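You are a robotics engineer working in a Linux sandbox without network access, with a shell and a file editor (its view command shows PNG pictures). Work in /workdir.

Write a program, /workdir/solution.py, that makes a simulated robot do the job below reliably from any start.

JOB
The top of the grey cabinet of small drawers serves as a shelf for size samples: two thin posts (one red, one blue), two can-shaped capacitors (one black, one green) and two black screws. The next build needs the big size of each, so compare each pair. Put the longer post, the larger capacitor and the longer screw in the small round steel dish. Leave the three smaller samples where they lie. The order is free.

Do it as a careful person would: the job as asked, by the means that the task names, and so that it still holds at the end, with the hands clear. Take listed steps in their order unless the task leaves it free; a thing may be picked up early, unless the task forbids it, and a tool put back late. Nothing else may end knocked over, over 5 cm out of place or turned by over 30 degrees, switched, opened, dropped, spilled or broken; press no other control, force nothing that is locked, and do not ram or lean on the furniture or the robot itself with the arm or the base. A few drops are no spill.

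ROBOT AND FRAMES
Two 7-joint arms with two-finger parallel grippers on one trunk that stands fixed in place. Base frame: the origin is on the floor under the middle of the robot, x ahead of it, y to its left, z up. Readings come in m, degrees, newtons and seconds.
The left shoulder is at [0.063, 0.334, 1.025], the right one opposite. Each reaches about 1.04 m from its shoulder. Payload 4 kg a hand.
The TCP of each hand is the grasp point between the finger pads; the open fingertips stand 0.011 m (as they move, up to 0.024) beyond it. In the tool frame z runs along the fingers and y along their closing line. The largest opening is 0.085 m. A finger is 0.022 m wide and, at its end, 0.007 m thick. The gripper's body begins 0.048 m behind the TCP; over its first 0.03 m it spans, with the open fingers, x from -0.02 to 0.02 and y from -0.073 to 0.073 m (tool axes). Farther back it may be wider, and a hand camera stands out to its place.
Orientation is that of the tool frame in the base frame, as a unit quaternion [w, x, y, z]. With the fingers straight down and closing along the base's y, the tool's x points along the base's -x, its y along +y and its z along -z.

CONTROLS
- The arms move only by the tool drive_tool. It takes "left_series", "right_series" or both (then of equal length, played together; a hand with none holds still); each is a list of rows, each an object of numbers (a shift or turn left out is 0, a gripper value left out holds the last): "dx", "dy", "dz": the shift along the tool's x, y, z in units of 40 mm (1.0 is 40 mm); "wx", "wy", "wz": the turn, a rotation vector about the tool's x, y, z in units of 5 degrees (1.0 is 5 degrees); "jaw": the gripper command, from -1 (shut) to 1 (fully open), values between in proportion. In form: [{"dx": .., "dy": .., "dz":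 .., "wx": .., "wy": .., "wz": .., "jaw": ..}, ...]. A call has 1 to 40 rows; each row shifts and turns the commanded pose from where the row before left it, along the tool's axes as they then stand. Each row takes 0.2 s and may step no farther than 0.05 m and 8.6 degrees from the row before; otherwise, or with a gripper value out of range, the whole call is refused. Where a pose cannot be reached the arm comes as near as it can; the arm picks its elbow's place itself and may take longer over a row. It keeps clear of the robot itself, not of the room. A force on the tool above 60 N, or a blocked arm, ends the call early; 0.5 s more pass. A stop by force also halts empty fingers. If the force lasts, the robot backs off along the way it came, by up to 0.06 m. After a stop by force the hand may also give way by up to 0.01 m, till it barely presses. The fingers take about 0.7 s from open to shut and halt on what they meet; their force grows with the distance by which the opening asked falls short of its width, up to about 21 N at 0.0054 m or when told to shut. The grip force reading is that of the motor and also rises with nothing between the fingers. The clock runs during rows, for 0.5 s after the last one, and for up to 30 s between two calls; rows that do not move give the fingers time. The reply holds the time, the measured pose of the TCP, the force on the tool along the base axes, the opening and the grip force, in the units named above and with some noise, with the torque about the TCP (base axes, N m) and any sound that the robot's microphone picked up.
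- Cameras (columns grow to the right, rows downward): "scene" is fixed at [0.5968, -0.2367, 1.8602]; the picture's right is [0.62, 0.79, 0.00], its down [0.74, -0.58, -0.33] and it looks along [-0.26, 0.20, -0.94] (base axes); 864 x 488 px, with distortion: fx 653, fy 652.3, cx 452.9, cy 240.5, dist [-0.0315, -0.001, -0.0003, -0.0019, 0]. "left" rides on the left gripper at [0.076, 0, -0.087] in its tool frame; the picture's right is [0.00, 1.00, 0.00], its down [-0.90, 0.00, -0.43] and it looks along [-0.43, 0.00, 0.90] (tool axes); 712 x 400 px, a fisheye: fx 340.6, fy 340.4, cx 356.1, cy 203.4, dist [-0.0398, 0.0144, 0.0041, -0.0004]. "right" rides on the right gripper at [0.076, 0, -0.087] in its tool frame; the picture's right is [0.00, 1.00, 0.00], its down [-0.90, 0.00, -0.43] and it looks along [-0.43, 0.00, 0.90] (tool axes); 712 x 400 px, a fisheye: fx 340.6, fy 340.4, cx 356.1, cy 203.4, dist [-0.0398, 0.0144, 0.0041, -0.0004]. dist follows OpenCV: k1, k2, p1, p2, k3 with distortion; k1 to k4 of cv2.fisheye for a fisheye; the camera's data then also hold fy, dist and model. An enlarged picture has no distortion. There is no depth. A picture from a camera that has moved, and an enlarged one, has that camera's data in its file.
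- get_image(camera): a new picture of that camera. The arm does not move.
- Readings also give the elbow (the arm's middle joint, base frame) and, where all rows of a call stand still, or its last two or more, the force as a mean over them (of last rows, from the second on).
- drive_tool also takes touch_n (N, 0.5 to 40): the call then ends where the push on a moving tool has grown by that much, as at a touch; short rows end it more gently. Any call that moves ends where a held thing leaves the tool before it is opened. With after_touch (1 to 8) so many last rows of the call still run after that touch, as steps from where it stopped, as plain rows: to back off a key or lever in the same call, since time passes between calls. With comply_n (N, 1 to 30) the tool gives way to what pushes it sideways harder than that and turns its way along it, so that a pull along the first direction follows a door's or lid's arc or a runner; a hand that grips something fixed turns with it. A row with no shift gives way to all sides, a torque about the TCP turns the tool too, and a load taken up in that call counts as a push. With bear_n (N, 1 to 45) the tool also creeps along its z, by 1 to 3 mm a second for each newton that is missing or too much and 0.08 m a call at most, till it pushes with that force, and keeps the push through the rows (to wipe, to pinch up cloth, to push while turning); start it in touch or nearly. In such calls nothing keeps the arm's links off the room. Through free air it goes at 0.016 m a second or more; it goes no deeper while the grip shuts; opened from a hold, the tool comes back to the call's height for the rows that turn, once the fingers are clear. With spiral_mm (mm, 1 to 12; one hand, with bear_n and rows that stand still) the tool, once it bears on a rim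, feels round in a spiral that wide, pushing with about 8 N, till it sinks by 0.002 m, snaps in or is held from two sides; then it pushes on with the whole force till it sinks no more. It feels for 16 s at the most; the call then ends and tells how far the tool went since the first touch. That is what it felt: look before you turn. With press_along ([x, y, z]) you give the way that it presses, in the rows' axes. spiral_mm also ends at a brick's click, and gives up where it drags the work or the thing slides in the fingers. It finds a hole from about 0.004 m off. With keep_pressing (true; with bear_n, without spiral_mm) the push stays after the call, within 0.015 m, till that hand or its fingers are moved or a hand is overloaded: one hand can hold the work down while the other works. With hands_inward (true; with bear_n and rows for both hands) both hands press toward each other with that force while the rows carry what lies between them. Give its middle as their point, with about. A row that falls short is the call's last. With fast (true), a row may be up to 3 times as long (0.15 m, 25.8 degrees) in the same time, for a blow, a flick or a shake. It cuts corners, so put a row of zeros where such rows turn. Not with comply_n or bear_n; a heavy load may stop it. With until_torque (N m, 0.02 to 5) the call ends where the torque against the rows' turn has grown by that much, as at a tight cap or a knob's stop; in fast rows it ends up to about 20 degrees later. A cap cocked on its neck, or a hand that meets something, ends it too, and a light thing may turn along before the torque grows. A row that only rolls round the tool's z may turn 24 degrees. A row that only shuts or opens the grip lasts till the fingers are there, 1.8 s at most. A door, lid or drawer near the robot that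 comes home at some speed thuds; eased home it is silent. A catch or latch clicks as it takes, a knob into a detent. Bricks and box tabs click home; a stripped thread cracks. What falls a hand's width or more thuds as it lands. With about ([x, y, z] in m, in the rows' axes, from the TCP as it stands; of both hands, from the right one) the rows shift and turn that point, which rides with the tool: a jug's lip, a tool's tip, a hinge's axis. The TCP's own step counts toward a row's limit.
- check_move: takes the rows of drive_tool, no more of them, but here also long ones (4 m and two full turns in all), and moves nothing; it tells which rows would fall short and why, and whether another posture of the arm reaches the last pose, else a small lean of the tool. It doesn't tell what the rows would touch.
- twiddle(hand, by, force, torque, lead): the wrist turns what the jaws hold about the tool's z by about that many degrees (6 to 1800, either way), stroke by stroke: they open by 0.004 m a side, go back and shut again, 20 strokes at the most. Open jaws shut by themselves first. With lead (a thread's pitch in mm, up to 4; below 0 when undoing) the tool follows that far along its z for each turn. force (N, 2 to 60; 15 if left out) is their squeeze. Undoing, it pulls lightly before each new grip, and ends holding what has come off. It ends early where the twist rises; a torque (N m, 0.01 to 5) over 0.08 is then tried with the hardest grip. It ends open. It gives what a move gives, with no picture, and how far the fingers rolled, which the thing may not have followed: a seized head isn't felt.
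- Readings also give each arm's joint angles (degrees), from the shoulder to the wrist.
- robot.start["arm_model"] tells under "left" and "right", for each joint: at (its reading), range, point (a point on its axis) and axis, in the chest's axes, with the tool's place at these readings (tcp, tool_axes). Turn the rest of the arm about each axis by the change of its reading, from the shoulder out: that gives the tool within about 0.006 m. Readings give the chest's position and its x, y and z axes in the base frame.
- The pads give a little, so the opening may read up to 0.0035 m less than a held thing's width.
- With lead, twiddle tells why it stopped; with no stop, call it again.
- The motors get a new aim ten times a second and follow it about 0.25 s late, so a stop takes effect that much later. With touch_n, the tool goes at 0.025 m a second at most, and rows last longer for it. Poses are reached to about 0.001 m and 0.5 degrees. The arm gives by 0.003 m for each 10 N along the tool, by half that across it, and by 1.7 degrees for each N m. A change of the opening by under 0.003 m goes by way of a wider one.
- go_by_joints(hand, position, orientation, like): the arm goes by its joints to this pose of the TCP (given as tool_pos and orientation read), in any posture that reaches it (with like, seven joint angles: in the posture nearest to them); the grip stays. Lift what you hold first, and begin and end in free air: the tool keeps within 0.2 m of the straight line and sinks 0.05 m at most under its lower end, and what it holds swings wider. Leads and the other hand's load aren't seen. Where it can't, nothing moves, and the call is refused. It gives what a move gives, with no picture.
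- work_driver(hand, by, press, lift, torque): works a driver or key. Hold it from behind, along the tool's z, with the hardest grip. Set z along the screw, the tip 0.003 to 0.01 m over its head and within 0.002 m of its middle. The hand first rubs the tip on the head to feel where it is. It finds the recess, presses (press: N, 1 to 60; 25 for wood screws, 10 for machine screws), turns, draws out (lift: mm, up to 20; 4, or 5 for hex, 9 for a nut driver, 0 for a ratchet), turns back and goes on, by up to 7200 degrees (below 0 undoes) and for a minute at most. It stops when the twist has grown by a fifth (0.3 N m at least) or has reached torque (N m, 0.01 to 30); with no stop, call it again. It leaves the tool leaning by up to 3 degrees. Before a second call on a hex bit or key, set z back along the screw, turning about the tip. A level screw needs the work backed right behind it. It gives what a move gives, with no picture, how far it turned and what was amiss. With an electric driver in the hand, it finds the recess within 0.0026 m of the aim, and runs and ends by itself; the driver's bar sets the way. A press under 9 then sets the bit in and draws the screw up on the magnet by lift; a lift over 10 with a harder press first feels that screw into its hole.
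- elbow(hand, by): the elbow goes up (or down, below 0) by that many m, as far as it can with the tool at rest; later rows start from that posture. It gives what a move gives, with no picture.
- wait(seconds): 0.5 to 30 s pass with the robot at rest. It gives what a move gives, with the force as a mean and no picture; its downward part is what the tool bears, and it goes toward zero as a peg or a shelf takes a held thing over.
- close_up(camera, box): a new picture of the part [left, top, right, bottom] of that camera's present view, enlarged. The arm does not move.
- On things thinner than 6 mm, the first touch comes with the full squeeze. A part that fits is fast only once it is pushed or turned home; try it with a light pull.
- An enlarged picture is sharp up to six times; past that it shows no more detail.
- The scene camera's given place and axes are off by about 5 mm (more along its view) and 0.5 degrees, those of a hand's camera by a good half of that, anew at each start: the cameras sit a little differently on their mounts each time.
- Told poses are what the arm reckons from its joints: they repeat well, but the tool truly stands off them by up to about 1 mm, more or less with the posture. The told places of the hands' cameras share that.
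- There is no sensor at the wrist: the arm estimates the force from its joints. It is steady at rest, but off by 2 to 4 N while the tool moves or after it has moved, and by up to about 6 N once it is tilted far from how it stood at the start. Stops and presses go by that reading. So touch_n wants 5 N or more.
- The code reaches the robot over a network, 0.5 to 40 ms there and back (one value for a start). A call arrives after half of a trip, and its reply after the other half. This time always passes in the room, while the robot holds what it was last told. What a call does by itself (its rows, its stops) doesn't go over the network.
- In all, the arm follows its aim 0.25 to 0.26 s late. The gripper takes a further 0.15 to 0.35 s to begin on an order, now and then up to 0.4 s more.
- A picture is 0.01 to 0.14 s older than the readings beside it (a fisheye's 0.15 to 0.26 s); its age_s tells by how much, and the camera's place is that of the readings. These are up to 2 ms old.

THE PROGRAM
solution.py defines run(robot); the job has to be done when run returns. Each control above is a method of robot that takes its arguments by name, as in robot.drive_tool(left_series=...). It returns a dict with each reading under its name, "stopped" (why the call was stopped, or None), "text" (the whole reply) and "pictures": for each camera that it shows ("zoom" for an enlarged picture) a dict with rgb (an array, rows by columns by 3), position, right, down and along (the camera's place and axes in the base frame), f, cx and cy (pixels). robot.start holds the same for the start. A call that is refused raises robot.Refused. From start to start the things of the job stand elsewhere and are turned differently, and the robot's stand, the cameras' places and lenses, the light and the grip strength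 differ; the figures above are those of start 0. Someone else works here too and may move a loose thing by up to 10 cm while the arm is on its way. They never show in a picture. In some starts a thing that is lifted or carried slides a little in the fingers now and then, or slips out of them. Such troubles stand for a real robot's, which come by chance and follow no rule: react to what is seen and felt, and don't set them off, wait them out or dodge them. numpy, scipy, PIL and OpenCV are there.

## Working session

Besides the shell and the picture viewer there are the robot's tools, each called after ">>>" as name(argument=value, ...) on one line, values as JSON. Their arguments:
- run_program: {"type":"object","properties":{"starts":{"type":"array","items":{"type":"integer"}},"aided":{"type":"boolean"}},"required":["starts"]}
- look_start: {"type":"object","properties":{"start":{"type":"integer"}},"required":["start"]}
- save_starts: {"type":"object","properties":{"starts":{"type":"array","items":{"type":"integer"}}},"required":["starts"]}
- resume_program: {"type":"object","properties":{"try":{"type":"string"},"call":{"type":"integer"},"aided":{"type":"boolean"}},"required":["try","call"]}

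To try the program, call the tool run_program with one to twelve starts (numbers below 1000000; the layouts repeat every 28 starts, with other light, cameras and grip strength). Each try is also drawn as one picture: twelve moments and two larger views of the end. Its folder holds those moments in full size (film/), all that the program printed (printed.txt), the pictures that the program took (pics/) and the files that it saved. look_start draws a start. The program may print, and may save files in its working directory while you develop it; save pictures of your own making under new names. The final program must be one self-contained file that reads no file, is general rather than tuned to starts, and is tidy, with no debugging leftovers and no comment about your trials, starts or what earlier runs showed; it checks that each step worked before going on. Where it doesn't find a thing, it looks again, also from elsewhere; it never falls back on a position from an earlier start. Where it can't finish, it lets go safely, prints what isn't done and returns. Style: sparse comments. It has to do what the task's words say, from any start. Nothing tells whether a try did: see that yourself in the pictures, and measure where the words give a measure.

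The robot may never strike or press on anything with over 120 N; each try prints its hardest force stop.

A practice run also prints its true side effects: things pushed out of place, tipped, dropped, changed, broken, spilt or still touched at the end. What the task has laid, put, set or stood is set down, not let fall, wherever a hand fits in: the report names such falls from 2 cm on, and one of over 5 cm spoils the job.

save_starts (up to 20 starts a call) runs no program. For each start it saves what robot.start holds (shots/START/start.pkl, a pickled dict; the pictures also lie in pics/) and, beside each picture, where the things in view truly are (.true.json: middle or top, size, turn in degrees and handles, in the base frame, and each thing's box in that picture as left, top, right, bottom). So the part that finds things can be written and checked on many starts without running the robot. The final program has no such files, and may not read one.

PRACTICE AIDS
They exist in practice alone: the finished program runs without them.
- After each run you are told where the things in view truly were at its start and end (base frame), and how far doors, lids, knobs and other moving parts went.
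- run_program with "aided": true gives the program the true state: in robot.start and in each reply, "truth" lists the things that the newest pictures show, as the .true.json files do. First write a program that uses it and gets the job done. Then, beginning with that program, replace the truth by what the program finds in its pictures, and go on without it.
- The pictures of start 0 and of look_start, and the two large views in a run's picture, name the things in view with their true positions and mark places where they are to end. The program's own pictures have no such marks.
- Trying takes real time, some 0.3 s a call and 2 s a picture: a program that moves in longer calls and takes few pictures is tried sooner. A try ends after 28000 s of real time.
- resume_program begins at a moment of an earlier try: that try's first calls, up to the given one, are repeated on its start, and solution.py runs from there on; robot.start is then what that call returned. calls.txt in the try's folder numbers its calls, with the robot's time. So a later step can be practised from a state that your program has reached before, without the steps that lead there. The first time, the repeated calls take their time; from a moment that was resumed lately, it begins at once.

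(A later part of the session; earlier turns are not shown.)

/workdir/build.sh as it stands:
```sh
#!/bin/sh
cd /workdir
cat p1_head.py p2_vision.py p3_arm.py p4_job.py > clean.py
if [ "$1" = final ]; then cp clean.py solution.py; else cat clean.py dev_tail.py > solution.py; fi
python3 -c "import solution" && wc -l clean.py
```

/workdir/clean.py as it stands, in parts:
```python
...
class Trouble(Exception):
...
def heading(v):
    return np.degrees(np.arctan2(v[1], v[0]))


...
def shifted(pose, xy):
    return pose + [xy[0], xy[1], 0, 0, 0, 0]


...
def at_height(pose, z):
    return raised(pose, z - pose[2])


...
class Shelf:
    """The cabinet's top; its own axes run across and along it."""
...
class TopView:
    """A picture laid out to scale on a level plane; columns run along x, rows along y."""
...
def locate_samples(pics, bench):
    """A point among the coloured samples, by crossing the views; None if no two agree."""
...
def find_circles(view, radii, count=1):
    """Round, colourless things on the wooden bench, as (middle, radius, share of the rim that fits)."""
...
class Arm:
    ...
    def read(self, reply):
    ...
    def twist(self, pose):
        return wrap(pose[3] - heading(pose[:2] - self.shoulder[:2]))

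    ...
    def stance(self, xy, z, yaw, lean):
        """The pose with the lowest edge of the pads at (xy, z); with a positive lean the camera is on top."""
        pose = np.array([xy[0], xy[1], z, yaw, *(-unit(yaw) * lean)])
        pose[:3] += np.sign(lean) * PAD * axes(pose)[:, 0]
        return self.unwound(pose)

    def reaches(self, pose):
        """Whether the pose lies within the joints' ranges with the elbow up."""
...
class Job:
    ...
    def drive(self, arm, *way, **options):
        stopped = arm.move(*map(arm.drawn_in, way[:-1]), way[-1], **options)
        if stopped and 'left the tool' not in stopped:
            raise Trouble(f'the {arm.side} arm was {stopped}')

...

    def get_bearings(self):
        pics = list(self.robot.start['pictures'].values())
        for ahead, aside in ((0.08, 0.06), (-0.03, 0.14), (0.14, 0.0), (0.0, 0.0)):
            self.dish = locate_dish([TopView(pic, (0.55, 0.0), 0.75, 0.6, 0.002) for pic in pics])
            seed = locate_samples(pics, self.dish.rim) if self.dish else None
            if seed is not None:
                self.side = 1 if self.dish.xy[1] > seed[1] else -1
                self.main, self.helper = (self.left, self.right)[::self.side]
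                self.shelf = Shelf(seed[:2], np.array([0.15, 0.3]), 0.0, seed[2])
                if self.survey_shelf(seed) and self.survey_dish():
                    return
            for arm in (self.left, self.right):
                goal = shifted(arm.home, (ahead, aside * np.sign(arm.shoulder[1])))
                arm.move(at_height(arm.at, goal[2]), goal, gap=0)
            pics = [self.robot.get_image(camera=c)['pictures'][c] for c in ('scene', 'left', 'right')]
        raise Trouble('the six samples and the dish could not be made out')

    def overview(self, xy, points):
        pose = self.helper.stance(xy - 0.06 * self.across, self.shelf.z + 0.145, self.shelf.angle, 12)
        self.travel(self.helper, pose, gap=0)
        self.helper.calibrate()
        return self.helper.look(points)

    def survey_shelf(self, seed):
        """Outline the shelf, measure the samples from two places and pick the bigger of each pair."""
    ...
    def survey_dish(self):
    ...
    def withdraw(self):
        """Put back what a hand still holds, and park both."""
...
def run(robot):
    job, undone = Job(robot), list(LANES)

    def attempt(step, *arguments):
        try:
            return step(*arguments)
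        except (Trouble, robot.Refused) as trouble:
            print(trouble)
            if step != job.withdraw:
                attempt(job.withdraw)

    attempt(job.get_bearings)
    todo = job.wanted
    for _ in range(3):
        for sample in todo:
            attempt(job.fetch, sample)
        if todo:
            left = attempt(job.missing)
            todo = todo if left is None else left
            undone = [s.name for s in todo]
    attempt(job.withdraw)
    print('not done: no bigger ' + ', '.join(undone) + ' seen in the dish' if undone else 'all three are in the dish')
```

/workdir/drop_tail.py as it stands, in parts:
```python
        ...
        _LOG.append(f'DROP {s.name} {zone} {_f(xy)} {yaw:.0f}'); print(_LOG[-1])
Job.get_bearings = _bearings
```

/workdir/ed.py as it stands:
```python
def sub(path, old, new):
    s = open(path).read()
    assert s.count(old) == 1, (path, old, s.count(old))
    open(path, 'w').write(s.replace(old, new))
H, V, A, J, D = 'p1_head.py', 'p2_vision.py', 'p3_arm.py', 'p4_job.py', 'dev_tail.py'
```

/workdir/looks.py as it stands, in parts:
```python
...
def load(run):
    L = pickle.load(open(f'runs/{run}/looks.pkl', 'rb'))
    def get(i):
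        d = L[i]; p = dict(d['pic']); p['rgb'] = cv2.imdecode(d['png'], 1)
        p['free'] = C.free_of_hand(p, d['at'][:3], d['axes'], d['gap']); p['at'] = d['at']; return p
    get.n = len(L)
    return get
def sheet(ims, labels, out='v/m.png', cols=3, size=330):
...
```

>>> run_program(starts=[1,9,12], aided=true)

```text
start 1: the program ran to its end; ended at 263 s after 146 calls; force stops 0; side effects: none; picture: runs/022_start1/film.png
truly, at the start (base frame, m): long standoff middle [0.491, -0.028, 1.053], turned -90.0 degrees; steel parts dish middle [0.53, 0.245, 0.759], turned 178.0 degrees; large capacitor middle [0.492, -0.121, 1.056], turned -90.0 degrees; long screw middle [0.491, -0.224, 1.053], turned -90.0 degrees; SKIDS drawer middle [0.514, -0.005, 0.999], slid to 0.0 (shut 0.0, open 0.125); small capacitor middle [0.551, -0.177, 1.054], turned -90.0 degrees; ferrite ring middle [0.46, -0.184, 0.983], turned -84.0 degrees; short standoff middle [0.551, -0.08, 1.053], turned -90.0 degrees; FERRITES drawer middle [0.514, -0.199, 0.999], slid to 0.0 (shut 0.0, open 0.125); plug cover middle [0.46, -0.29, 0.985], turned -100.0 degrees; SPACERS drawer middle [0.514, -0.102, 0.999], slid to 0.0 (shut 0.0, open 0.125); PLUG CAPS drawer middle [0.514, -0.296, 0.999], slid to 0.0 (shut 0.0, open 0.125); CAPS 470 drawer middle [0.514, -0.005, 0.926], slid to 0.0 (shut 0.0, open 0.125); WASHERS drawer middle [0.514, -0.199, 0.926], slid to 0.0 (shut 0.0, open 0.125); CAPS 1000 drawer middle [0.514, -0.102, 0.926], slid to 0.0 (shut 0.0, open 0.125); GROMMETS drawer middle [0.514, -0.296, 0.926], slid to 0.0 (shut 0.0, open 0.125)
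truly, at the end (base frame, m): long standoff middle [0.519, 0.244, 0.757], turned -91.0 degrees; steel parts dish middle [0.53, 0.245, 0.759], turned 178.0 degrees; large capacitor middle [0.53, 0.242, 0.76], turned -89.0 degrees; long screw middle [0.542, 0.243, 0.757], turned -90.0 degrees; plug cover middle [0.46, -0.29, 0.985], turned -100.0 degrees; PLUG CAPS drawer middle [0.514, -0.296, 0.999], slid to 0.0 (shut 0.0, open 0.125); short screw middle [0.551, -0.273, 1.053], turned -90.0 degrees; GROMMETS drawer middle [0.514, -0.296, 0.926], slid to 0.0 (shut 0.0, open 0.125); FERRITES drawer middle [0.514, -0.199, 0.999], slid to 0.0 (shut 0.0, open 0.125); small capacitor middle [0.551, -0.177, 1.054], turned -90.0 degrees; POSTS 35 drawer middle [0.514, -0.296, 0.853], slid to 0.0 (shut 0.0, open 0.125); WASHERS drawer middle [0.514, -0.199, 0.926], slid to 0.0 (shut 0.0, open 0.125)
truly, parts that move: SKIDS drawer slides from 0 (shut) to 125 (open) mm: 0 at the start, 0 to 0 on the way, 0 at the end; FERRITES drawer slides from 0 (shut) to 125 (open) mm: 0 at the start, 0 to 0 on the way, 0 at the end; SPACERS drawer slides from 0 (shut) to 125 (open) mm: 0 at the start, 0 to 0 on the way, 0 at the end; PLUG CAPS drawer slides from 0 (shut) to 125 (open) mm: 0 at the start, 0 to 0 on the way, 0 at the end; CAPS 470 drawer slides from 0 (shut) to 125 (open) mm: 0 at the start, 0 to 0 on the way, 0 at the end; WASHERS drawer slides from 0 (shut) to 125 (open) mm: 0 at the start, 0 to 0 on the way, 0 at the end; CAPS 1000 drawer slides from 0 (shut) to 125 (open) mm: 0 at the start, 0 to 0 on the way, 0 at the end; GROMMETS drawer slides from 0 (shut) to 125 (open) mm: 0 at the start, 0 to 0 on the way, 0 at the end
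post: blue 38 x 6 mm against red 20 x 5 mm
screw: black 32 x 3 mm against black 11 x 3 mm
capacitor: green 21 x 10 mm against black 14 x 7 mm
test trouble
all three are in the dish

start 9: the program ran to its end; ended at 287 s after 161 calls; force stops 0; side effects: none; picture: runs/022_start9/film.png
truly, at the start (base frame, m): long standoff middle [0.541, -0.028, 1.053], turned -90.0 degrees; steel parts dish middle [0.532, 0.138, 0.759], turned -110.0 degrees; large capacitor middle [0.542, -0.121, 1.056], turned -90.0 degrees; long screw middle [0.541, -0.224, 1.053], turned -90.0 degrees; landing skid middle [0.536, 0.013, 0.984], turned -86.0 degrees; SKIDS drawer middle [0.564, -0.005, 0.999], slid to 0.0 (shut 0.0, open 0.125); ferrite ring middle [0.51, -0.184, 0.983], turned -84.0 degrees; short standoff middle [0.601, -0.08, 1.053], turned -90.0 degrees; small capacitor middle [0.601, -0.177, 1.054], turned -90.0 degrees; plug cover middle [0.51, -0.29, 0.985], turned -100.0 degrees; SPACERS drawer middle [0.564, -0.102, 0.999], slid to 0.0 (shut 0.0, open 0.125); FERRITES drawer middle [0.564, -0.199, 0.999], slid to 0.0 (shut 0.0, open 0.125); CAPS 470 drawer middle [0.564, -0.005, 0.926], slid to 0.0 (shut 0.0, open 0.125); PLUG CAPS drawer middle [0.564, -0.296, 0.999], slid to 0.0 (shut 0.0, open 0.125); CAPS 1000 drawer middle [0.564, -0.102, 0.926], slid to 0.0 (shut 0.0, open 0.125); WASHERS drawer middle [0.564, -0.199, 0.926], slid to 0.0 (shut 0.0, open 0.125)
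truly, at the end (base frame, m): long standoff middle [0.515, 0.138, 0.757], turned -89.0 degrees; steel parts dish middle [0.532, 0.138, 0.759], turned -110.0 degrees; large capacitor middle [0.535, 0.138, 0.76], turned -89.0 degrees; long screw middle [0.526, 0.136, 0.756], turned -74.0 degrees; plug cover middle [0.51, -0.29, 0.985], turned -100.0 degrees; PLUG CAPS drawer middle [0.564, -0.296, 0.999], slid to 0.0 (shut 0.0, open 0.125); GROMMETS drawer middle [0.564, -0.296, 0.926], slid to 0.0 (shut 0.0, open 0.125); ferrite ring middle [0.51, -0.184, 0.983], turned -84.0 degrees; FERRITES drawer middle [0.564, -0.199, 0.999], slid to 0.0 (shut 0.0, open 0.125); small capacitor middle [0.601, -0.177, 1.054], turned -90.0 degrees; POSTS 35 drawer middle [0.564, -0.296, 0.853], slid to 0.0 (shut 0.0, open 0.125); WASHERS drawer middle [0.564, -0.199, 0.926], slid to 0.0 (shut 0.0, open 0.125)
truly, parts that move: SKIDS drawer slides from 0 (shut) to 125 (open) mm: 0 at the start, 0 to 0 on the way, 0 at the end; SPACERS drawer slides from 0 (shut) to 125 (open) mm: 0 at the start, 0 to 0 on the way, 0 at the end; FERRITES drawer slides from 0 (shut) to 125 (open) mm: 0 at the start, 0 to 0 on the way, 0 at the end; CAPS 470 drawer slides from 0 (shut) to 125 (open) mm: 0 at the start, 0 to 0 on the way, 0 at the end; PLUG CAPS drawer slides from 0 (shut) to 125 (open) mm: 0 at the start, 0 to 0 on the way, 0 at the end; CAPS 1000 drawer slides from 0 (shut) to 125 (open) mm: 0 at the start, 0 to 0 on the way, 0 at the end; WASHERS drawer slides from 0 (shut) to 125 (open) mm: 0 at the start, 0 to 0 on the way, 0 at the end; GROMMETS drawer slides from 0 (shut) to 125 (open) mm: 0 at the start, 0 to 0 on the way, 0 at the end
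post: blue 38 x 6 mm against red 20 x 4 mm
screw: black 33 x 3 mm against black 12 x 3 mm
capacitor: green 22 x 10 mm against black 14 x 7 mm
the screw left the fingers
the screw left the fingers
test trouble
all three are in the dish

start 12: the program ran to its end; ended at 57 s after 22 calls; force stops 0; side effects: none; picture: runs/022_start12/film.png
truly, at the start (base frame, m): long standoff middle [0.541, -0.078, 1.053], turned -90.0 degrees; steel parts dish middle [0.476, 0.229, 0.759], turned -117.0 degrees; large capacitor middle [0.542, -0.171, 1.056], turned -90.0 degrees; long screw middle [0.541, -0.274, 1.053], turned -90.0 degrees; ferrite ring middle [0.51, -0.234, 0.983], turned -84.0 degrees; landing skid middle [0.536, -0.037, 0.984], turned -86.0 degrees; SKIDS drawer middle [0.564, -0.054, 0.999], slid to 0.0 (shut 0.0, open 0.125); small capacitor middle [0.601, -0.227, 1.054], turned -90.0 degrees; plug cover middle [0.51, -0.34, 0.985], turned -100.0 degrees; FERRITES drawer middle [0.564, -0.248, 0.999], slid to 0.0 (shut 0.0, open 0.125); SPACERS drawer middle [0.564, -0.151, 0.999], slid to 0.0 (shut 0.0, open 0.125); short standoff middle [0.601, -0.13, 1.053], turned -90.0 degrees; plug cover middle [0.536, -0.338, 0.985], turned -80.0 degrees; short screw middle [0.601, -0.323, 1.053], turned -90.0 degrees; PLUG CAPS drawer middle [0.564, -0.345, 0.999], slid to 0.0 (shut 0.0, open 0.125); CAPS 470 drawer middle [0.564, -0.054, 0.926], slid to 0.0 (shut 0.0, open 0.125)
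truly, at the end (base frame, m): long standoff middle [0.541, -0.078, 1.053], turned -90.0 degrees; steel parts dish middle [0.476, 0.229, 0.759], turned -117.0 degrees; large capacitor middle [0.542, -0.171, 1.056], turned -90.0 degrees; long screw middle [0.541, -0.274, 1.053], turned -90.0 degrees; plug cover middle [0.51, -0.34, 0.985], turned -100.0 degrees; PLUG CAPS drawer middle [0.564, -0.345, 0.999], slid to 0.0 (shut 0.0, open 0.125); short screw middle [0.601, -0.323, 1.053], turned -90.0 degrees; ferrite ring middle [0.51, -0.234, 0.983], turned -84.0 degrees; GROMMETS drawer middle [0.564, -0.345, 0.926], slid to 0.0 (shut 0.0, open 0.125); FERRITES drawer middle [0.564, -0.248, 0.999], slid to 0.0 (shut 0.0, open 0.125); small capacitor middle [0.601, -0.227, 1.054], turned -90.0 degrees; WASHERS drawer middle [0.564, -0.248, 0.926], slid to 0.0 (shut 0.0, open 0.125); POSTS 35 drawer middle [0.564, -0.345, 0.853], slid to 0.0 (shut 0.0, open 0.125); SPACERS drawer middle [0.564, -0.151, 0.999], slid to 0.0 (shut 0.0, open 0.125); short standoff middle [0.601, -0.13, 1.053], turned -90.0 degrees
truly, parts that move: SKIDS drawer slides from 0 (shut) to 125 (open) mm: 0 at the start, 0 to 0 on the way, 0 at the end; FERRITES drawer slides from 0 (shut) to 125 (open) mm: 0 at the start, 0 to 0 on the way, 0 at the end; SPACERS drawer slides from 0 (shut) to 125 (open) mm: 0 at the start, 0 to 0 on the way, 0 at the end; PLUG CAPS drawer slides from 0 (shut) to 125 (open) mm: 0 at the start, 0 to 0 on the way, 0 at the end; CAPS 470 drawer slides from 0 (shut) to 125 (open) mm: 0 at the start, 0 to 0 on the way, 0 at the end; WASHERS drawer slides from 0 (shut) to 125 (open) mm: 0 at the start, 0 to 0 on the way, 0 at the end; GROMMETS drawer slides from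 0 (shut) to 125 (open) mm: 0 at the start, 0 to 0 on the way, 0 at the end; CAPS 1000 drawer slides from 0 (shut) to 125 (open) mm: 0 at the start, 0 to 0 on the way, 0 at the end
the right arm fell short of its aim
not done: no bigger post, screw, capacitor seen in the dish
```

```bash
cd /workdir; python3 stats.py 022; cut -c1-250 runs/022_start12/log.txt | head -30; python3 - <<'EOF'
import pickle, glob, numpy as np
for k in range(28):
    s = pickle.load(open(f'/workdir/shots/{k}/start.pkl', 'rb'))
    print(k, np.round(s['left_tool_pos'], 2), np.round(s['right_tool_pos'], 2), end=' | ' if k % 3 < 2 else '\n')
EOF
```

```text
022_start1 l:pos@s nodish | r:scr@s relay l:scr@s nodish | l:cap@s FAIL | l:cap@s | all three are in the dish
022_start9 l:pos@s | r:scr@s LOST(0.54 -0.20 1.06) relay l:scr@s nodish l:scr@b[yaw-83 w3 room4.0] LOST(0.54 0.13 0.79) | search l:cap@s FAIL | l:cap@s | all three are in the dish
022_start12 SHORT SHORT not done: no bigger post, screw, capacit
  l t2.7 at [0.449, 0.139, 1.195, -180.0, -0.0, -0.0] err [0.1, -0.0, -0.4, -0.1, 0.1, 0.0] gap 0.0 F [-1.7, -0.7, 0.7]  
  r t5.5 at [0.396, -0.264, 1.194, 180.0, -0.0, -0.0] err [0.3, 0.0, -0.7, 0.0, -0.0, -0.0] gap 0.0 F [0.5, 0.2, 0.6] J[127, -18, 90, 71, 19, 108, 149]  
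  l t12.8 at [0.343, 0.484, 1.153, -90.0, -0.0, -0.0] err [-0.3, -0.5, 0.0, 0.0, -0.0, -0.0] gap 0.0 F [-0.8, 0.5, -0.9]  
  r t19.4 at [0.496, -0.133, 1.201, 0.23, -11.82, -0.139] err [-0.7, 0.2, 0.8, 0.2, 0.2, -0.1] gap 0.0 F [1.0, 0.0, 0.6] J[173, -21, 124, 57, 26, 101, -39]  
  look #0
  look #1
survey_shelf [[0.5458, -0.1327, 1.0528]] False Shelf(xy=array([ 0.54575108, -0.13272068]), half=array([0.15, 0.3 ]), angle=0.0, z=np.float64(1.0527928077301847)) 
  l t23.5 at [0.339, 0.22, 1.195, -179.885, -0.344, 0.114] err [-0.0, 0.3, 0.3, 0.0, -0.2, 0.1] gap 0.0 F [-0.4, -0.1, -1.4]  
  r t29.8 at [0.285, -0.344, 1.195, -180.344, -0.228, 0.23] err [-0.4, 0.5, -0.4, -360.3, -0.2, 0.2] gap 0.0 F [1.5, -1.3, 0.6] J[94, -31, 45, 85, 24, 116, 137]  
  l t37.2 at [0.343, 0.484, 1.153, -90.0, 0.324, -0.0] err [-0.5, 0.0, -0.1, 0.0, 0.3, -0.0] gap 0.0 F [-2.3, -0.5, -0.1]  
move [[0.2855, -0.3438, 1.2001, -180.3438, -0.2285, 0.2299] [0.4968, -0.1324, 1.2001, 0.0, -12.0, 0.0] [0.4968, -0.1324, 1.2001, 0.0, -12.0, -0.0]] RAISED Trouble('the right arm fell short of its aim')
survey_shelf [[0.5461, -0.1324, 1.0528]] RAISED Trouble('the right arm fell short of its aim')
move [[0.347, -0.3977, 1.2228, -125.3318, -3.9449, -0.1042]] RAISED Trouble('the right arm fell short of its aim')
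  r t50.0 at [0.345, -0.479, 1.153, 0.0, -0.344, 0.229] err [0.3, -0.7, 0.1, 0.0, -0.3, 0.2] gap 0.0 F [0.7, 0.8, -0.3] J[53, -3, 79, 83, 3, 97, 26]  
withdraw [] -> None
  r t51.8 at [0.292, -0.372, 1.223, 0.0, -0.458, 0.229] err [0.1, -0.1, 0.0, 0.0, -0.1, -0.0] gap 0.0 F [1.2, 1.1, -0.7] J[50, -14, 40, 78, 10, 112, -6]  
  r t56.7 at [0.346, -0.478, 1.153, -0.115, -0.229, -0.114] err [0.6, 0.9, 0.2, -0.1, -0.2, -0.1] gap 0.0 F [1.6, 0.6, 0.0] J[55, -2, 81, 83, 2, 97, 26]  
withdraw [] -> None
cpu 7
0 [0.37 0.09 1.22] [ 0.33 -0.18  1.22] | 1 [0.36 0.1  1.22] [ 0.33 -0.19  1.25] | 2 [0.34 0.16 1.22] [ 0.34 -0.17  1.22]
3 [0.36 0.11 1.22] [ 0.34 -0.16  1.22] | 4 [0.37 0.05 1.22] [ 0.3  -0.23  1.22] | 5 [0.36 0.09 1.22] [ 0.35 -0.13  1.22]
6 [0.35 0.14 1.22] [ 0.31 -0.21  1.22] | 7 [0.34 0.15 1.22] [ 0.36 -0.09  1.22] | 8 [0.34 0.16 1.22] [ 0.32 -0.19  1.22]
9 [0.37 0.08 1.22] [ 0.33 -0.19  1.25] | 10 [0.36 0.1  1.22] [ 0.34 -0.15  1.22] | 11 [0.36 0.1  1.22] [ 0.32 -0.2   1.22]
12 [0.37 0.08 1.22] [ 0.32 -0.2   1.22] | 13 [0.36 0.12 1.25] [ 0.33 -0.18  1.25] | 14 [0.34 0.15 1.22] [ 0.33 -0.17  1.24]
15 [0.36 0.12 1.22] [ 0.33 -0.18  1.22] | 16 [0.36 0.12 1.22] [ 0.34 -0.15  1.22] | 17 [0.34 0.15 1.22] [ 0.35 -0.13  1.22]
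18 [0.35 0.13 1.22] [ 0.36 -0.11  1.22] | 19 [0.34 0.16 1.22] [ 0.36 -0.12  1.22] | 20 [0.35 0.13 1.22] [ 0.35 -0.14  1.22]
21 [0.37 0.05 1.22] [ 0.31 -0.22  1.22] | 22 [0.36 0.11 1.22] [ 0.35 -0.13  1.22] | 23 [0.36 0.09 1.22] [ 0.32 -0.19  1.22]
24 [0.35 0.13 1.22] [ 0.32 -0.19  1.22] | 25 [0.35 0.14 1.22] [ 0.34 -0.15  1.22] | 26 [0.35 0.13 1.22] [ 0.35 -0.15  1.22]
27 [0.37 0.08 1.22] [ 0.35 -0.29  1.22] | 
```

```bash
cd /workdir; cat > e27.py <<'EOF'
from ed import *
s = open(J).read()
a, b = s.index("    def get_bearings(self):"), s.index("    def overview(self")
s = s[:a] + '''    def look_round(self, ahead, aside):
        """Pictures from all cameras, with the hands that far from where they began."""
        for arm in (self.left, self.right):
            goal = shifted(arm.home, (ahead, aside * np.sign(arm.shoulder[1])))
            goal[3] = heading(goal[:2] - arm.shoulder[:2]) + np.clip(arm.twist(arm.home), -130, 130)
            with suppress(Trouble):
                self.drive(arm, at_height(arm.at, goal[2]), goal, gap=0)
        return [self.robot.get_image(camera=c)['pictures'][c] for c in ('scene', 'left', 'right')]

    def get_bearings(self):
        """The samples to fetch, once shelf and dish are known."""
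        for step in (None, (0.08, 0.06), (-0.03, 0.14), (0.14, 0.0)):
            pics = self.look_round(*step) if step else list(self.robot.start['pictures'].values())
            dish = locate_dish([TopView(pic, (0.55, 0.0), 0.75, 0.6, 0.002) for pic in pics])
            seed = locate_samples(pics, dish.rim) if dish else None
            if seed is None:
                continue
            self.dish, self.shelf = dish, Shelf(seed[:2], np.array([0.15, 0.3]), 0.0, seed[2])
            self.side = 1 if dish.xy[1] > seed[1] else -1
            self.main, self.helper = (self.left, self.right)[::self.side]
            with suppress(Trouble):
                if self.survey_shelf(seed) and self.survey_dish():
                    return self.wanted
            self.withdraw()
        raise Trouble('the six samples and the dish could not be made out')

''' + s[b:]
open(J, 'w').write(s)
sub(J, "    attempt(job.get_bearings)\n    todo = job.wanted\n", "    todo = attempt(job.get_bearings) or []\n")
sub(J, "except (Trouble, robot.Refused) as trouble:", "except (Trouble, robot.Refused, ValueError, IndexError) as trouble:")
sub('drop_tail.py', "Job.get_bearings = _bearings", "    return self.wanted\nJob.get_bearings = _bearings")
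EOF
python3 e27.py; ./build.sh; cat > fault_tail2.py <<'EOF'


_n = {}
def _count(key):
    _n[key] = _n.get(key, 0) + 1
    return _n[key]
_ld, _ol, _sv = locate_dish, outline, Job.survey_dish
def locate_dish(views): return None if _count('dish') == 1 else _ld(views)
def outline(*a): return None if _count('outline') == 1 else _ol(*a)
def _survey(self): return _sv(self) and _count('survey') > 1
Job.survey_dish = _survey
Job.fetch = lambda self, sample: None
Job.missing = lambda self: []
EOF
cat clean.py dev_tail.py fault_tail2.py > solution.py; python3 -c "import solution"
```

```text
1196 clean.py
```

>>> run_program(starts=[12,27], aided=true)

```text
start 12: the program ran to its end; ended at 124 s after 56 calls; force stops 0; side effects: none; picture: runs/023_start12/film.png
truly, at the start (base frame, m): long standoff middle [0.541, -0.078, 1.053], turned -90.0 degrees; steel parts dish middle [0.476, 0.229, 0.759], turned -117.0 degrees; large capacitor middle [0.542, -0.171, 1.056], turned -90.0 degrees; long screw middle [0.541, -0.274, 1.053], turned -90.0 degrees; ferrite ring middle [0.51, -0.234, 0.983], turned -84.0 degrees; landing skid middle [0.536, -0.037, 0.984], turned -86.0 degrees; SKIDS drawer middle [0.564, -0.054, 0.999], slid to 0.0 (shut 0.0, open 0.125); small capacitor middle [0.601, -0.227, 1.054], turned -90.0 degrees; plug cover middle [0.51, -0.34, 0.985], turned -100.0 degrees; FERRITES drawer middle [0.564, -0.248, 0.999], slid to 0.0 (shut 0.0, open 0.125); SPACERS drawer middle [0.564, -0.151, 0.999], slid to 0.0 (shut 0.0, open 0.125); short standoff middle [0.601, -0.13, 1.053], turned -90.0 degrees; plug cover middle [0.536, -0.338, 0.985], turned -80.0 degrees; short screw middle [0.601, -0.323, 1.053], turned -90.0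 degrees; PLUG CAPS drawer middle [0.564, -0.345, 0.999], slid to 0.0 (shut 0.0, open 0.125); CAPS 470 drawer middle [0.564, -0.054, 0.926], slid to 0.0 (shut 0.0, open 0.125)
truly, at the end (base frame, m): long standoff middle [0.541, -0.078, 1.053], turned -90.0 degrees; steel parts dish middle [0.476, 0.229, 0.759], turned -117.0 degrees; large capacitor middle [0.542, -0.171, 1.056], turned -90.0 degrees; long screw middle [0.541, -0.274, 1.053], turned -90.0 degrees; plug cover middle [0.51, -0.34, 0.985], turned -100.0 degrees; PLUG CAPS drawer middle [0.564, -0.345, 0.999], slid to 0.0 (shut 0.0, open 0.125); short screw middle [0.601, -0.323, 1.053], turned -90.0 degrees; ferrite ring middle [0.51, -0.234, 0.983], turned -84.0 degrees; GROMMETS drawer middle [0.564, -0.345, 0.926], slid to 0.0 (shut 0.0, open 0.125); FERRITES drawer middle [0.564, -0.248, 0.999], slid to 0.0 (shut 0.0, open 0.125); small capacitor middle [0.601, -0.227, 1.054], turned -90.0 degrees; WASHERS drawer middle [0.564, -0.248, 0.926], slid to 0.0 (shut 0.0, open 0.125); POSTS 35 drawer middle [0.564, -0.345, 0.853], slid to 0.0 (shut 0.0, open 0.125); SPACERS drawer middle [0.564, -0.151, 0.999], slid to 0.0 (shut 0.0, open 0.125); short standoff middle [0.601, -0.13, 1.053], turned -90.0 degrees; POSTS 20 drawer middle [0.564, -0.248, 0.853], slid to 0.0 (shut 0.0, open 0.125)
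truly, parts that move: SKIDS drawer slides from 0 (shut) to 125 (open) mm: 0 at the start, 0 to 0 on the way, 0 at the end; FERRITES drawer slides from 0 (shut) to 125 (open) mm: 0 at the start, 0 to 0 on the way, 0 at the end; SPACERS drawer slides from 0 (shut) to 125 (open) mm: 0 at the start, 0 to 0 on the way, 0 at the end; PLUG CAPS drawer slides from 0 (shut) to 125 (open) mm: 0 at the start, 0 to 0 on the way, 0 at the end; CAPS 470 drawer slides from 0 (shut) to 125 (open) mm: 0 at the start, 0 to 0 on the way, 0 at the end; WASHERS drawer slides from 0 (shut) to 125 (open) mm: 0 at the start, 0 to 0 on the way, 0 at the end; GROMMETS drawer slides from 0 (shut) to 125 (open) mm: 0 at the start, 0 to 0 on the way, 0 at the end; CAPS 1000 drawer slides from 0 (shut) to 125 (open) mm: 0 at the start, 0 to 0 on the way, 0 at the end
post: blue 37 x 6 mm against red 21 x 5 mm
screw: black 32 x 3 mm against black 11 x 3 mm
capacitor: green 22 x 11 mm against black 14 x 7 mm
post: blue 37 x 6 mm against red 21 x 5 mm
screw: black 32 x 3 mm against black 11 x 3 mm
capacitor: green 21 x 11 mm against black 14 x 7 mm
all three are in the dish

start 27: the program ran to its end; ended at 108 s after 45 calls; force stops 0; side effects: none; picture: runs/023_start27/film.png
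truly, at the start (base frame, m): long standoff middle [0.441, -0.078, 1.053], turned -90.0 degrees; steel parts dish middle [0.462, 0.072, 0.759], turned 93.0 degrees; large capacitor middle [0.442, -0.171, 1.056], turned -90.0 degrees; long screw middle [0.441, -0.274, 1.053], turned -90.0 degrees; short screw middle [0.501, -0.323, 1.053], turned -90.0 degrees; small capacitor middle [0.501, -0.227, 1.054], turned -90.0 degrees; plug cover middle [0.41, -0.34, 0.985], turned -100.0 degrees; FERRITES drawer middle [0.464, -0.248, 0.999], slid to 0.0 (shut 0.0, open 0.125); PLUG CAPS drawer middle [0.464, -0.345, 0.999], slid to 0.0 (shut 0.0, open 0.125); SKIDS drawer middle [0.464, -0.054, 0.999], slid to 0.0 (shut 0.0, open 0.125); short standoff middle [0.501, -0.13, 1.053], turned -90.0 degrees; SPACERS drawer middle [0.464, -0.151, 0.999], slid to 0.0 (shut 0.0, open 0.125); WASHERS drawer middle [0.464, -0.248, 0.926], slid to 0.0 (shut 0.0, open 0.125); GROMMETS drawer middle [0.464, -0.345, 0.926], slid to 0.0 (shut 0.0, open 0.125); CAPS 470 drawer middle [0.464, -0.054, 0.926], slid to 0.0 (shut 0.0, open 0.125); CAPS 1000 drawer middle [0.464, -0.151, 0.926], slid to 0.0 (shut 0.0, open 0.125)
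truly, at the end (base frame, m): long standoff middle [0.441, -0.078, 1.053], turned -90.0 degrees; steel parts dish middle [0.462, 0.072, 0.759], turned 93.0 degrees; large capacitor middle [0.442, -0.171, 1.056], turned -90.0 degrees; long screw middle [0.441, -0.274, 1.053], turned -90.0 degrees; PLUG CAPS drawer middle [0.464, -0.345, 0.999], slid to 0.0 (shut 0.0, open 0.125); short screw middle [0.501, -0.323, 1.053], turned -90.0 degrees; GROMMETS drawer middle [0.464, -0.345, 0.926], slid to 0.0 (shut 0.0, open 0.125); FERRITES drawer middle [0.464, -0.248, 0.999], slid to 0.0 (shut 0.0, open 0.125); small capacitor middle [0.501, -0.227, 1.054], turned -90.0 degrees; WASHERS drawer middle [0.464, -0.248, 0.926], slid to 0.0 (shut 0.0, open 0.125); POSTS 35 drawer middle [0.464, -0.345, 0.853], slid to 0.0 (shut 0.0, open 0.125); SPACERS drawer middle [0.464, -0.151, 0.999], slid to 0.0 (shut 0.0, open 0.125); short standoff middle [0.501, -0.13, 1.053], turned -90.0 degrees; small parts cabinet middle [0.47, -0.2, 0.9], turned -90.0 degrees; CAPS 1000 drawer middle [0.464, -0.151, 0.926], slid to 0.0 (shut 0.0, open 0.125); M3 x 16 drawer middle [0.464, -0.345, 0.78], slid to 0.0 (shut 0.0, open 0.125)
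truly, parts that move: FERRITES drawer slides from 0 (shut) to 125 (open) mm: 0 at the start, 0 to 0 on the way, 0 at the end; PLUG CAPS drawer slides from 0 (shut) to 125 (open) mm: 0 at the start, 0 to 0 on the way, 0 at the end; SKIDS drawer slides from 0 (shut) to 125 (open) mm: 0 at the start, 0 to 0 on the way, 0 at the end; SPACERS drawer slides from 0 (shut) to 125 (open) mm: 0 at the start, 0 to 0 on the way, 0 at the end; WASHERS drawer slides from 0 (shut) to 125 (open) mm: 0 at the start, 0 to 0 on the way, 0 at the end; GROMMETS drawer slides from 0 (shut) to 125 (open) mm: 0 at the start, 0 to 0 on the way, 0 at the end; CAPS 470 drawer slides from 0 (shut) to 125 (open) mm: 0 at the start, 0 to 0 on the way, 0 at the end; CAPS 1000 drawer slides from 0 (shut) to 125 (open) mm: 0 at the start, 0 to 0 on the way, 0 at the end
post: blue 37 x 6 mm against red 21 x 5 mm
screw: black 32 x 3 mm against black 11 x 3 mm
capacitor: green 22 x 10 mm against black 14 x 7 mm
the six samples and the dish could not be made out
not done: no bigger post, screw, capacitor seen in the dish
```

```bash
cd /workdir; grep -v "^  look" runs/023_start27/log.txt | cut -c1-130 | sed 's/err \[[^]]*\]//'; ls runs/023_start27/pics | tr '\n' ' '
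```

```text
  l t2.7 at [0.448, 0.137, 1.195, -157.268, -0.0, -0.0]  gap 0.0 F [1.0, 0.0, -0.7]  
  r t6.6 at [0.433, -0.354, 1.196, 126.767, 0.051, 0.102]  gap 0.0 F [-0.4, 0.8, -1.1] J[-47, 2
  l t14.2 at [0.343, 0.484, 1.153, -89.838, 0.0, -0.162]  gap 0.0 F [0.9, 0.4, -1.4]  
  r t19.3 at [0.451, -0.13, 1.2, 0.0, -11.934, -0.115]  gap 0.0 F [1.0, 0.6, -0.9] J[0, 15, 
survey_shelf [[0.5002, -0.1289, 1.0533]] False Shelf(xy=array([ 0.50021561, -0.12894134]), half=array([0.15, 0.3 ]), angle=0.0, z=
  r t21.2 at [0.414, -0.243, 1.224, 0.115, -12.048, -0.127]  gap 0.0 F [-0.1, 1.6, -0.4] J[-22
  r t29.2 at [0.335, -0.482, 1.154, 0.115, -0.0, 0.115]  gap 0.0 F [1.7, 0.9, -0.1]  
withdraw [] -> None
  l t32.5 at [0.338, 0.216, 1.196, -153.178, 0.085, 0.138]  gap 0.0 F [1.3, -0.5, -0.7]  
  r t37.1 at [0.324, -0.434, 1.196, 109.124, -0.133, -0.187]  gap 0.0 F [0.9, -0.7, -1.2] J[-
  l t44.7 at [0.343, 0.484, 1.152, -90.162, -0.0, -0.162]  gap 0.0 F [-0.3, 0.4, -1.1]  
  r t49.3 at [0.395, -0.129, 1.2, 0.23, -11.82, 0.091]  gap 0.0 F [0.2, -0.3, 0.3] J[-115, -6,
  r t51.3 at [0.422, -0.153, 1.2, -0.231, -12.06, -0.205]  gap 0.0 F [-0.3, 2.0, -0.5] J[-1
  r t54.9 at [0.422, -0.253, 1.2, -0.231, -12.06, -0.091]  gap 0.0 F [0.6, 0.9, 0.0] J[-122
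  r t58.5 at [0.38, -0.365, 1.222, -0.23, -11.934, 0.024]  gap 0.0 F [0.6, 1.1, -0.2] J[-130, 8
  r t64.0 at [0.335, -0.482, 1.152, 0.344, -0.116, 0.458]  gap 0.0 F [0.7, 0.1, 0.3]  
survey_shelf [[0.4438, -0.1291, 1.0527]] True Shelf(xy=array([ 0.47182095, -0.20260438]), half=array([0.0805, 0.2   ]), angle=np.f
  l t68.7 at [0.525, 0.147, 0.91, -90.0, -0.163, 25.321]  gap 0.0 F [2.0, 1.1, -1.0]  
  l t71.2 at [0.405, 0.147, 0.909, -89.751, -0.054, 24.829]  gap 0.0 F [1.9, -0.3, -1.9]  
survey_dish True Dish(xy=array([0.46321995, 0.06885524]), radius=np.float64(0.040390639190609555), rim=np.float64(0.76584007449457
  l t76.1 at [0.344, 0.485, 1.151, -90.0, 0.243, -0.081]  gap 0.0 F [0.5, -0.7, -1.8]  
withdraw [] -> None
  l t81.5 at [0.507, 0.077, 1.196, -159.964, -1.327, 0.929]  gap 0.0 F [0.0, -0.4, -1.4]  
  r t86.8 at [0.493, -0.295, 1.195, 134.61, -0.167, 0.194]  gap 0.0 F [0.0, 0.9, -0.4] J[-1
  r t90.7 at [0.417, -0.387, 1.221, 134.61, -0.167, 0.194]  gap 0.0 F [2.2, 1.1, 0.0] J[-153, -
  r t98.3 at [0.335, -0.482, 1.152, -0.115, -0.114, 0.229]  gap 0.0 F [0.9, 1.6, -0.1] J[-140
  l t102.5 at [0.345, 0.484, 1.161, -90.162, 0.972, -0.65]  gap 0.0 F [0.4, 0.1, -1.4]  
withdraw [] -> None
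move [[0.334, -0.5812, 1.2211, -0.1146, -0.098, 0.1965]] RAISED Trouble('the right arm fell short of its aim')
  r t107.7 at [0.335, -0.481, 1.151, 0.344, 0.116, -0.343]  gap 0.0 F [1.4, 1.0, 0.7]  
withdraw [] -> None
cpu 15
000_left.json 000_left.png 000_right.json 000_right.png 000_scene.json 000_scene.png 004_scene.json 004_scene.png 005_left.json 005_left.png 006_right.json 006_right.png 011_zoom.json 011_zoom.png 012_zoom.json 012_zoom.png 020_scene.json 020_scene.png 021_left.json 021_left.png 022_right.json 022_right.png 026_zoom.json 026_zoom.png 029_zoom.json 029_zoom.png 031_zoom.json 031_zoom.png 038_zoom.json 038_zoom.png 039_zoom.json 039_zoom.png 042_zoom.json 042_zoom.png 048_scene.json 048_scene.png 049_left.json 049_left.png 050_right.json 050_right.png 
```

```bash
cd /workdir; cat > e28.py <<'EOF'
from ed import *
sub(J, '''            goal = shifted(arm.home, (ahead, aside * np.sign(arm.shoulder[1])))
            goal[3] = heading(goal[:2] - arm.shoulder[:2]) + np.clip(arm.twist(arm.home), -130, 130)
''', '''            goal = arm.stance(arm.home[:2] + [ahead, aside * np.sign(arm.shoulder[1])], arm.home[2], 0, 25)
''')
sub(J, "(None, (0.08, 0.06), (-0.03, 0.14), (0.14, 0.0))", "(None, (0.13, 0.08), (0.09, 0.17), (0.2, 0.04))")
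EOF
python3 e28.py; ./build.sh; cat clean.py dev_tail.py fault_tail2.py > solution.py; python3 - <<'EOF'
import pickle, clean as C, numpy as np
bad = 0
for k in range(28):
    class R: start = pickle.load(open(f'shots/{k}/start.pkl', 'rb'))
    for side in ('left', 'right'):
        arm = C.Arm(R, side)
        for a, b in ((0.13, 0.08), (0.09, 0.17), (0.2, 0.04)):
            bad += not arm.reaches(arm.stance(arm.home[:2] + [a, b * np.sign(arm.shoulder[1])], arm.home[2], 0, 25))
print('unreachable', bad)
EOF
```

```text
1195 clean.py
unreachable 0
```

>>> run_program(starts=[27], aided=true)

```text
start 27: the program ran to its end; ended at 126 s after 52 calls; force stops 0; side effects: none; picture: runs/024_start27/film.png
truly, at the start (base frame, m): long standoff middle [0.441, -0.078, 1.053], turned -90.0 degrees; steel parts dish middle [0.462, 0.072, 0.759], turned 93.0 degrees; large capacitor middle [0.442, -0.171, 1.056], turned -90.0 degrees; long screw middle [0.441, -0.274, 1.053], turned -90.0 degrees; short screw middle [0.501, -0.323, 1.053], turned -90.0 degrees; small capacitor middle [0.501, -0.227, 1.054], turned -90.0 degrees; plug cover middle [0.41, -0.34, 0.985], turned -100.0 degrees; FERRITES drawer middle [0.464, -0.248, 0.999], slid to 0.0 (shut 0.0, open 0.125); PLUG CAPS drawer middle [0.464, -0.345, 0.999], slid to 0.0 (shut 0.0, open 0.125); SKIDS drawer middle [0.464, -0.054, 0.999], slid to 0.0 (shut 0.0, open 0.125); short standoff middle [0.501, -0.13, 1.053], turned -90.0 degrees; SPACERS drawer middle [0.464, -0.151, 0.999], slid to 0.0 (shut 0.0, open 0.125); WASHERS drawer middle [0.464, -0.248, 0.926], slid to 0.0 (shut 0.0, open 0.125); GROMMETS drawer middle [0.464, -0.345, 0.926], slid to 0.0 (shut 0.0, open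 0.125); CAPS 470 drawer middle [0.464, -0.054, 0.926], slid to 0.0 (shut 0.0, open 0.125); CAPS 1000 drawer middle [0.464, -0.151, 0.926], slid to 0.0 (shut 0.0, open 0.125)
truly, at the end (base frame, m): long standoff middle [0.441, -0.078, 1.053], turned -90.0 degrees; steel parts dish middle [0.462, 0.072, 0.759], turned 93.0 degrees; large capacitor middle [0.442, -0.171, 1.056], turned -90.0 degrees; long screw middle [0.441, -0.274, 1.053], turned -90.0 degrees; PLUG CAPS drawer middle [0.464, -0.345, 0.999], slid to 0.0 (shut 0.0, open 0.125); short screw middle [0.501, -0.323, 1.053], turned -90.0 degrees; GROMMETS drawer middle [0.464, -0.345, 0.926], slid to 0.0 (shut 0.0, open 0.125); FERRITES drawer middle [0.464, -0.248, 0.999], slid to 0.0 (shut 0.0, open 0.125); small capacitor middle [0.501, -0.227, 1.054], turned -90.0 degrees; WASHERS drawer middle [0.464, -0.248, 0.926], slid to 0.0 (shut 0.0, open 0.125); POSTS 35 drawer middle [0.464, -0.345, 0.853], slid to 0.0 (shut 0.0, open 0.125); SPACERS drawer middle [0.464, -0.151, 0.999], slid to 0.0 (shut 0.0, open 0.125); short standoff middle [0.501, -0.13, 1.053], turned -90.0 degrees; small parts cabinet middle [0.47, -0.2, 0.9], turned -90.0 degrees; CAPS 1000 drawer middle [0.464, -0.151, 0.926], slid to 0.0 (shut 0.0, open 0.125); M3 x 16 drawer middle [0.464, -0.345, 0.78], slid to 0.0 (shut 0.0, open 0.125)
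truly, parts that move: FERRITES drawer slides from 0 (shut) to 125 (open) mm: 0 at the start, 0 to 0 on the way, 0 at the end; PLUG CAPS drawer slides from 0 (shut) to 125 (open) mm: 0 at the start, 0 to 0 on the way, 0 at the end; SKIDS drawer slides from 0 (shut) to 125 (open) mm: 0 at the start, 0 to 0 on the way, 0 at the end; SPACERS drawer slides from 0 (shut) to 125 (open) mm: 0 at the start, 0 to 0 on the way, 0 at the end; WASHERS drawer slides from 0 (shut) to 125 (open) mm: 0 at the start, 0 to 0 on the way, 0 at the end; GROMMETS drawer slides from 0 (shut) to 125 (open) mm: 0 at the start, 0 to 0 on the way, 0 at the end; CAPS 470 drawer slides from 0 (shut) to 125 (open) mm: 0 at the start, 0 to 0 on the way, 0 at the end; CAPS 1000 drawer slides from 0 (shut) to 125 (open) mm: 0 at the start, 0 to 0 on the way, 0 at the end
post: blue 37 x 6 mm against red 21 x 5 mm
screw: black 32 x 3 mm against black 11 x 3 mm
capacitor: green 22 x 10 mm against black 14 x 7 mm
the six samples and the dish could not be made out
not done: no bigger post, screw, capacitor seen in the dish
```

```bash
cd /workdir; grep -v "^  look" runs/024_start27/log.txt | sed 's/err \[[^]]*\]//; s/F \[[^]]*\]//' | cut -c1-130 | grep "J\[\|survey\|RAISED"; cat > t_j.py <<'EOF'
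import clean as C, numpy as np, cv2, json, glob, looks as Lk
fs = [f for f in sorted(glob.glob('runs/024_start27/pics/*.png')) if 'zoom' not in f]
def pic(f):
    p = json.load(open(f[:-3] + 'json')); p = {k: np.array(v) if isinstance(v, list) else v for k, v in p.items()}; p['rgb'] = cv2.imread(f)[..., ::-1].copy(); return p
for k in range(0, len(fs), 3):
    pics = [pic(f) for f in fs[k:k + 3]]
    views = [C.TopView(p, (0.55, 0.0), 0.75, 0.6, 0.002) for p in pics]
    dish = C.locate_dish(views)
    print([f.split('/')[-1] for f in fs[k:k + 3]], dish and np.round([*dish.xy, dish.rim], 3), C.locate_samples(pics, 0.768), [[np.round([*xy, r, s], 2).tolist() for xy, r, s in C.find_circles(v, np.arange(0.03, 0.052, 0.003), 3)] for v in views])
Lk.sheet([p['rgb'] for p in pics], fs[-3:], size=380)
im = cv2.imread('v/m.png'); cv2.imwrite('v/m.png', im[:220])
EOF
python3 t_j.py
```

```text
  r t12.9 at [0.493, -0.374, 1.199, 0.117, -24.958, -0.026]  gap 0.0  J[-108, 2, -99, 80, -2, 76, 10]  
  r t24.1 at [0.397, -0.128, 1.204, 0.115, -12.06, -0.012]  gap 0.0  J[-101, -8, -124, 69, -2, 96, -24]  
survey_shelf [[0.4459, -0.1281, 1.056]] False Shelf(xy=array([ 0.44594247, -0.12810369]), half=array([0.15, 0.3 ]), angle=0.0, z=n
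  r t26.0 at [0.376, -0.246, 1.226, 0.115, -12.06, -0.127]  gap 0.0  J[-99, 6, -124, 73, 10, 99, -22]  
  r t32.7 at [0.335, -0.482, 1.156, 0.344, -0.001, 0.458]  gap 0.0  J[-138, -19, -78, 80, -19, 103, 57]  
  r t38.9 at [0.454, -0.465, 1.2, 0.0, -25.07, 0.231]  gap 0.0  J[-126, -17, -68, 81, -37, 89, 52]  
  r t50.8 at [0.397, -0.128, 1.204, -0.23, -11.935, -0.32]  gap 0.0  J[-91, -32, -68, 68, -37, 108, 6]  
  r t52.6 at [0.422, -0.15, 1.202, -0.23, -11.934, -0.091]  gap 0.0  J[-97, -31, -72, 67, -37, 107, 9]  
  r t56.2 at [0.421, -0.251, 1.203, -0.692, -12.173, 0.188]  gap 0.0  J[-100, -25, -69, 73, -30, 103, 20]  
  r t59.9 at [0.38, -0.363, 1.221, -0.692, -12.059, 0.188]  gap 0.0  J[-97, -17, -58, 75, -22, 103, 31]  
survey_shelf [[0.4459, -0.1275, 1.0553]] True Shelf(xy=array([ 0.47125425, -0.20277186]), half=array([0.0805, 0.2005]), angle=np.f
survey_dish True Dish(xy=array([0.46321073, 0.06893159]), radius=np.float64(0.04036101955582097), rim=np.float64(0.766579519618409
survey_shelf [[0.5035, -0.1282, 1.0551]] False Shelf(xy=array([ 0.45745176, -0.20171886]), half=array([0.0945, 0.198 ]), angle=np.
['000_left.png', '000_right.png', '000_scene.png'] [0.466 0.073 0.746] [ 0.44399038 -0.13035454  1.04849445] [[[0.46, 0.07, 0.04, 1.0], [0.64, 0.08, 0.03, 0.53]], [[0.89, 0.53, 0.03, 0.72], [0.86, 0.57, 0.03, 0.68]], [[0.47, 0.07, 0.04, 1.0], [0.65, 0.09, 0.03, 0.74], [0.64, 0.02, 0.03, 0.53]]]
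['005_scene.png', '006_left.png', '007_right.png'] [0.468 0.073 0.769] [ 0.44594978 -0.12805219  1.05587085] [[[0.47, 0.07, 0.04, 0.98], [0.65, 0.09, 0.03, 0.74], [0.64, 0.02, 0.03, 0.53]], [[0.47, 0.07, 0.04, 0.88], [0.64, 0.01, 0.03, 0.57], [0.71, -0.11, 0.03, 0.52]], [[0.7, -0.11, 0.03, 0.52], [0.67, 0.1, 0.05, 0.62]]]
['020_scene.png', '021_left.png', '022_right.png'] [0.468 0.074 0.772] [ 0.44598563 -0.1278278   1.05504507] [[[0.47, 0.07, 0.04, 0.98], [0.65, 0.09, 0.03, 0.74], [0.64, 0.02, 0.03, 0.54]], [[0.47, 0.07, 0.04, 1.0], [0.71, -0.11, 0.03, 0.51], [0.88, 0.2, 0.03, 0.64]], [[0.7, -0.11, 0.03, 0.57], [0.8, -0.24, 0.03, 0.52], [0.72, -0.24, 0.03, 0.51]]]
['047_scene.png', '048_left.png', '049_right.png'] [0.662 0.107 0.742] [ 0.50313849 -0.12828412  1.05445018] [[[0.66, 0.11, 0.05, 0.52], [0.64, 0.02, 0.03, 0.53], [0.47, 0.07, 0.04, 0.6]], [[1.01, 0.15, 0.03, 1.0], [0.64, 0.01, 0.03, 0.57], [0.8, -0.24, 0.03, 0.52]], [[0.68, -0.6, 0.03, 0.51], [0.66, 0.1, 0.05, 0.63], [0.64, 0.02, 0.04, 0.54]]]
```

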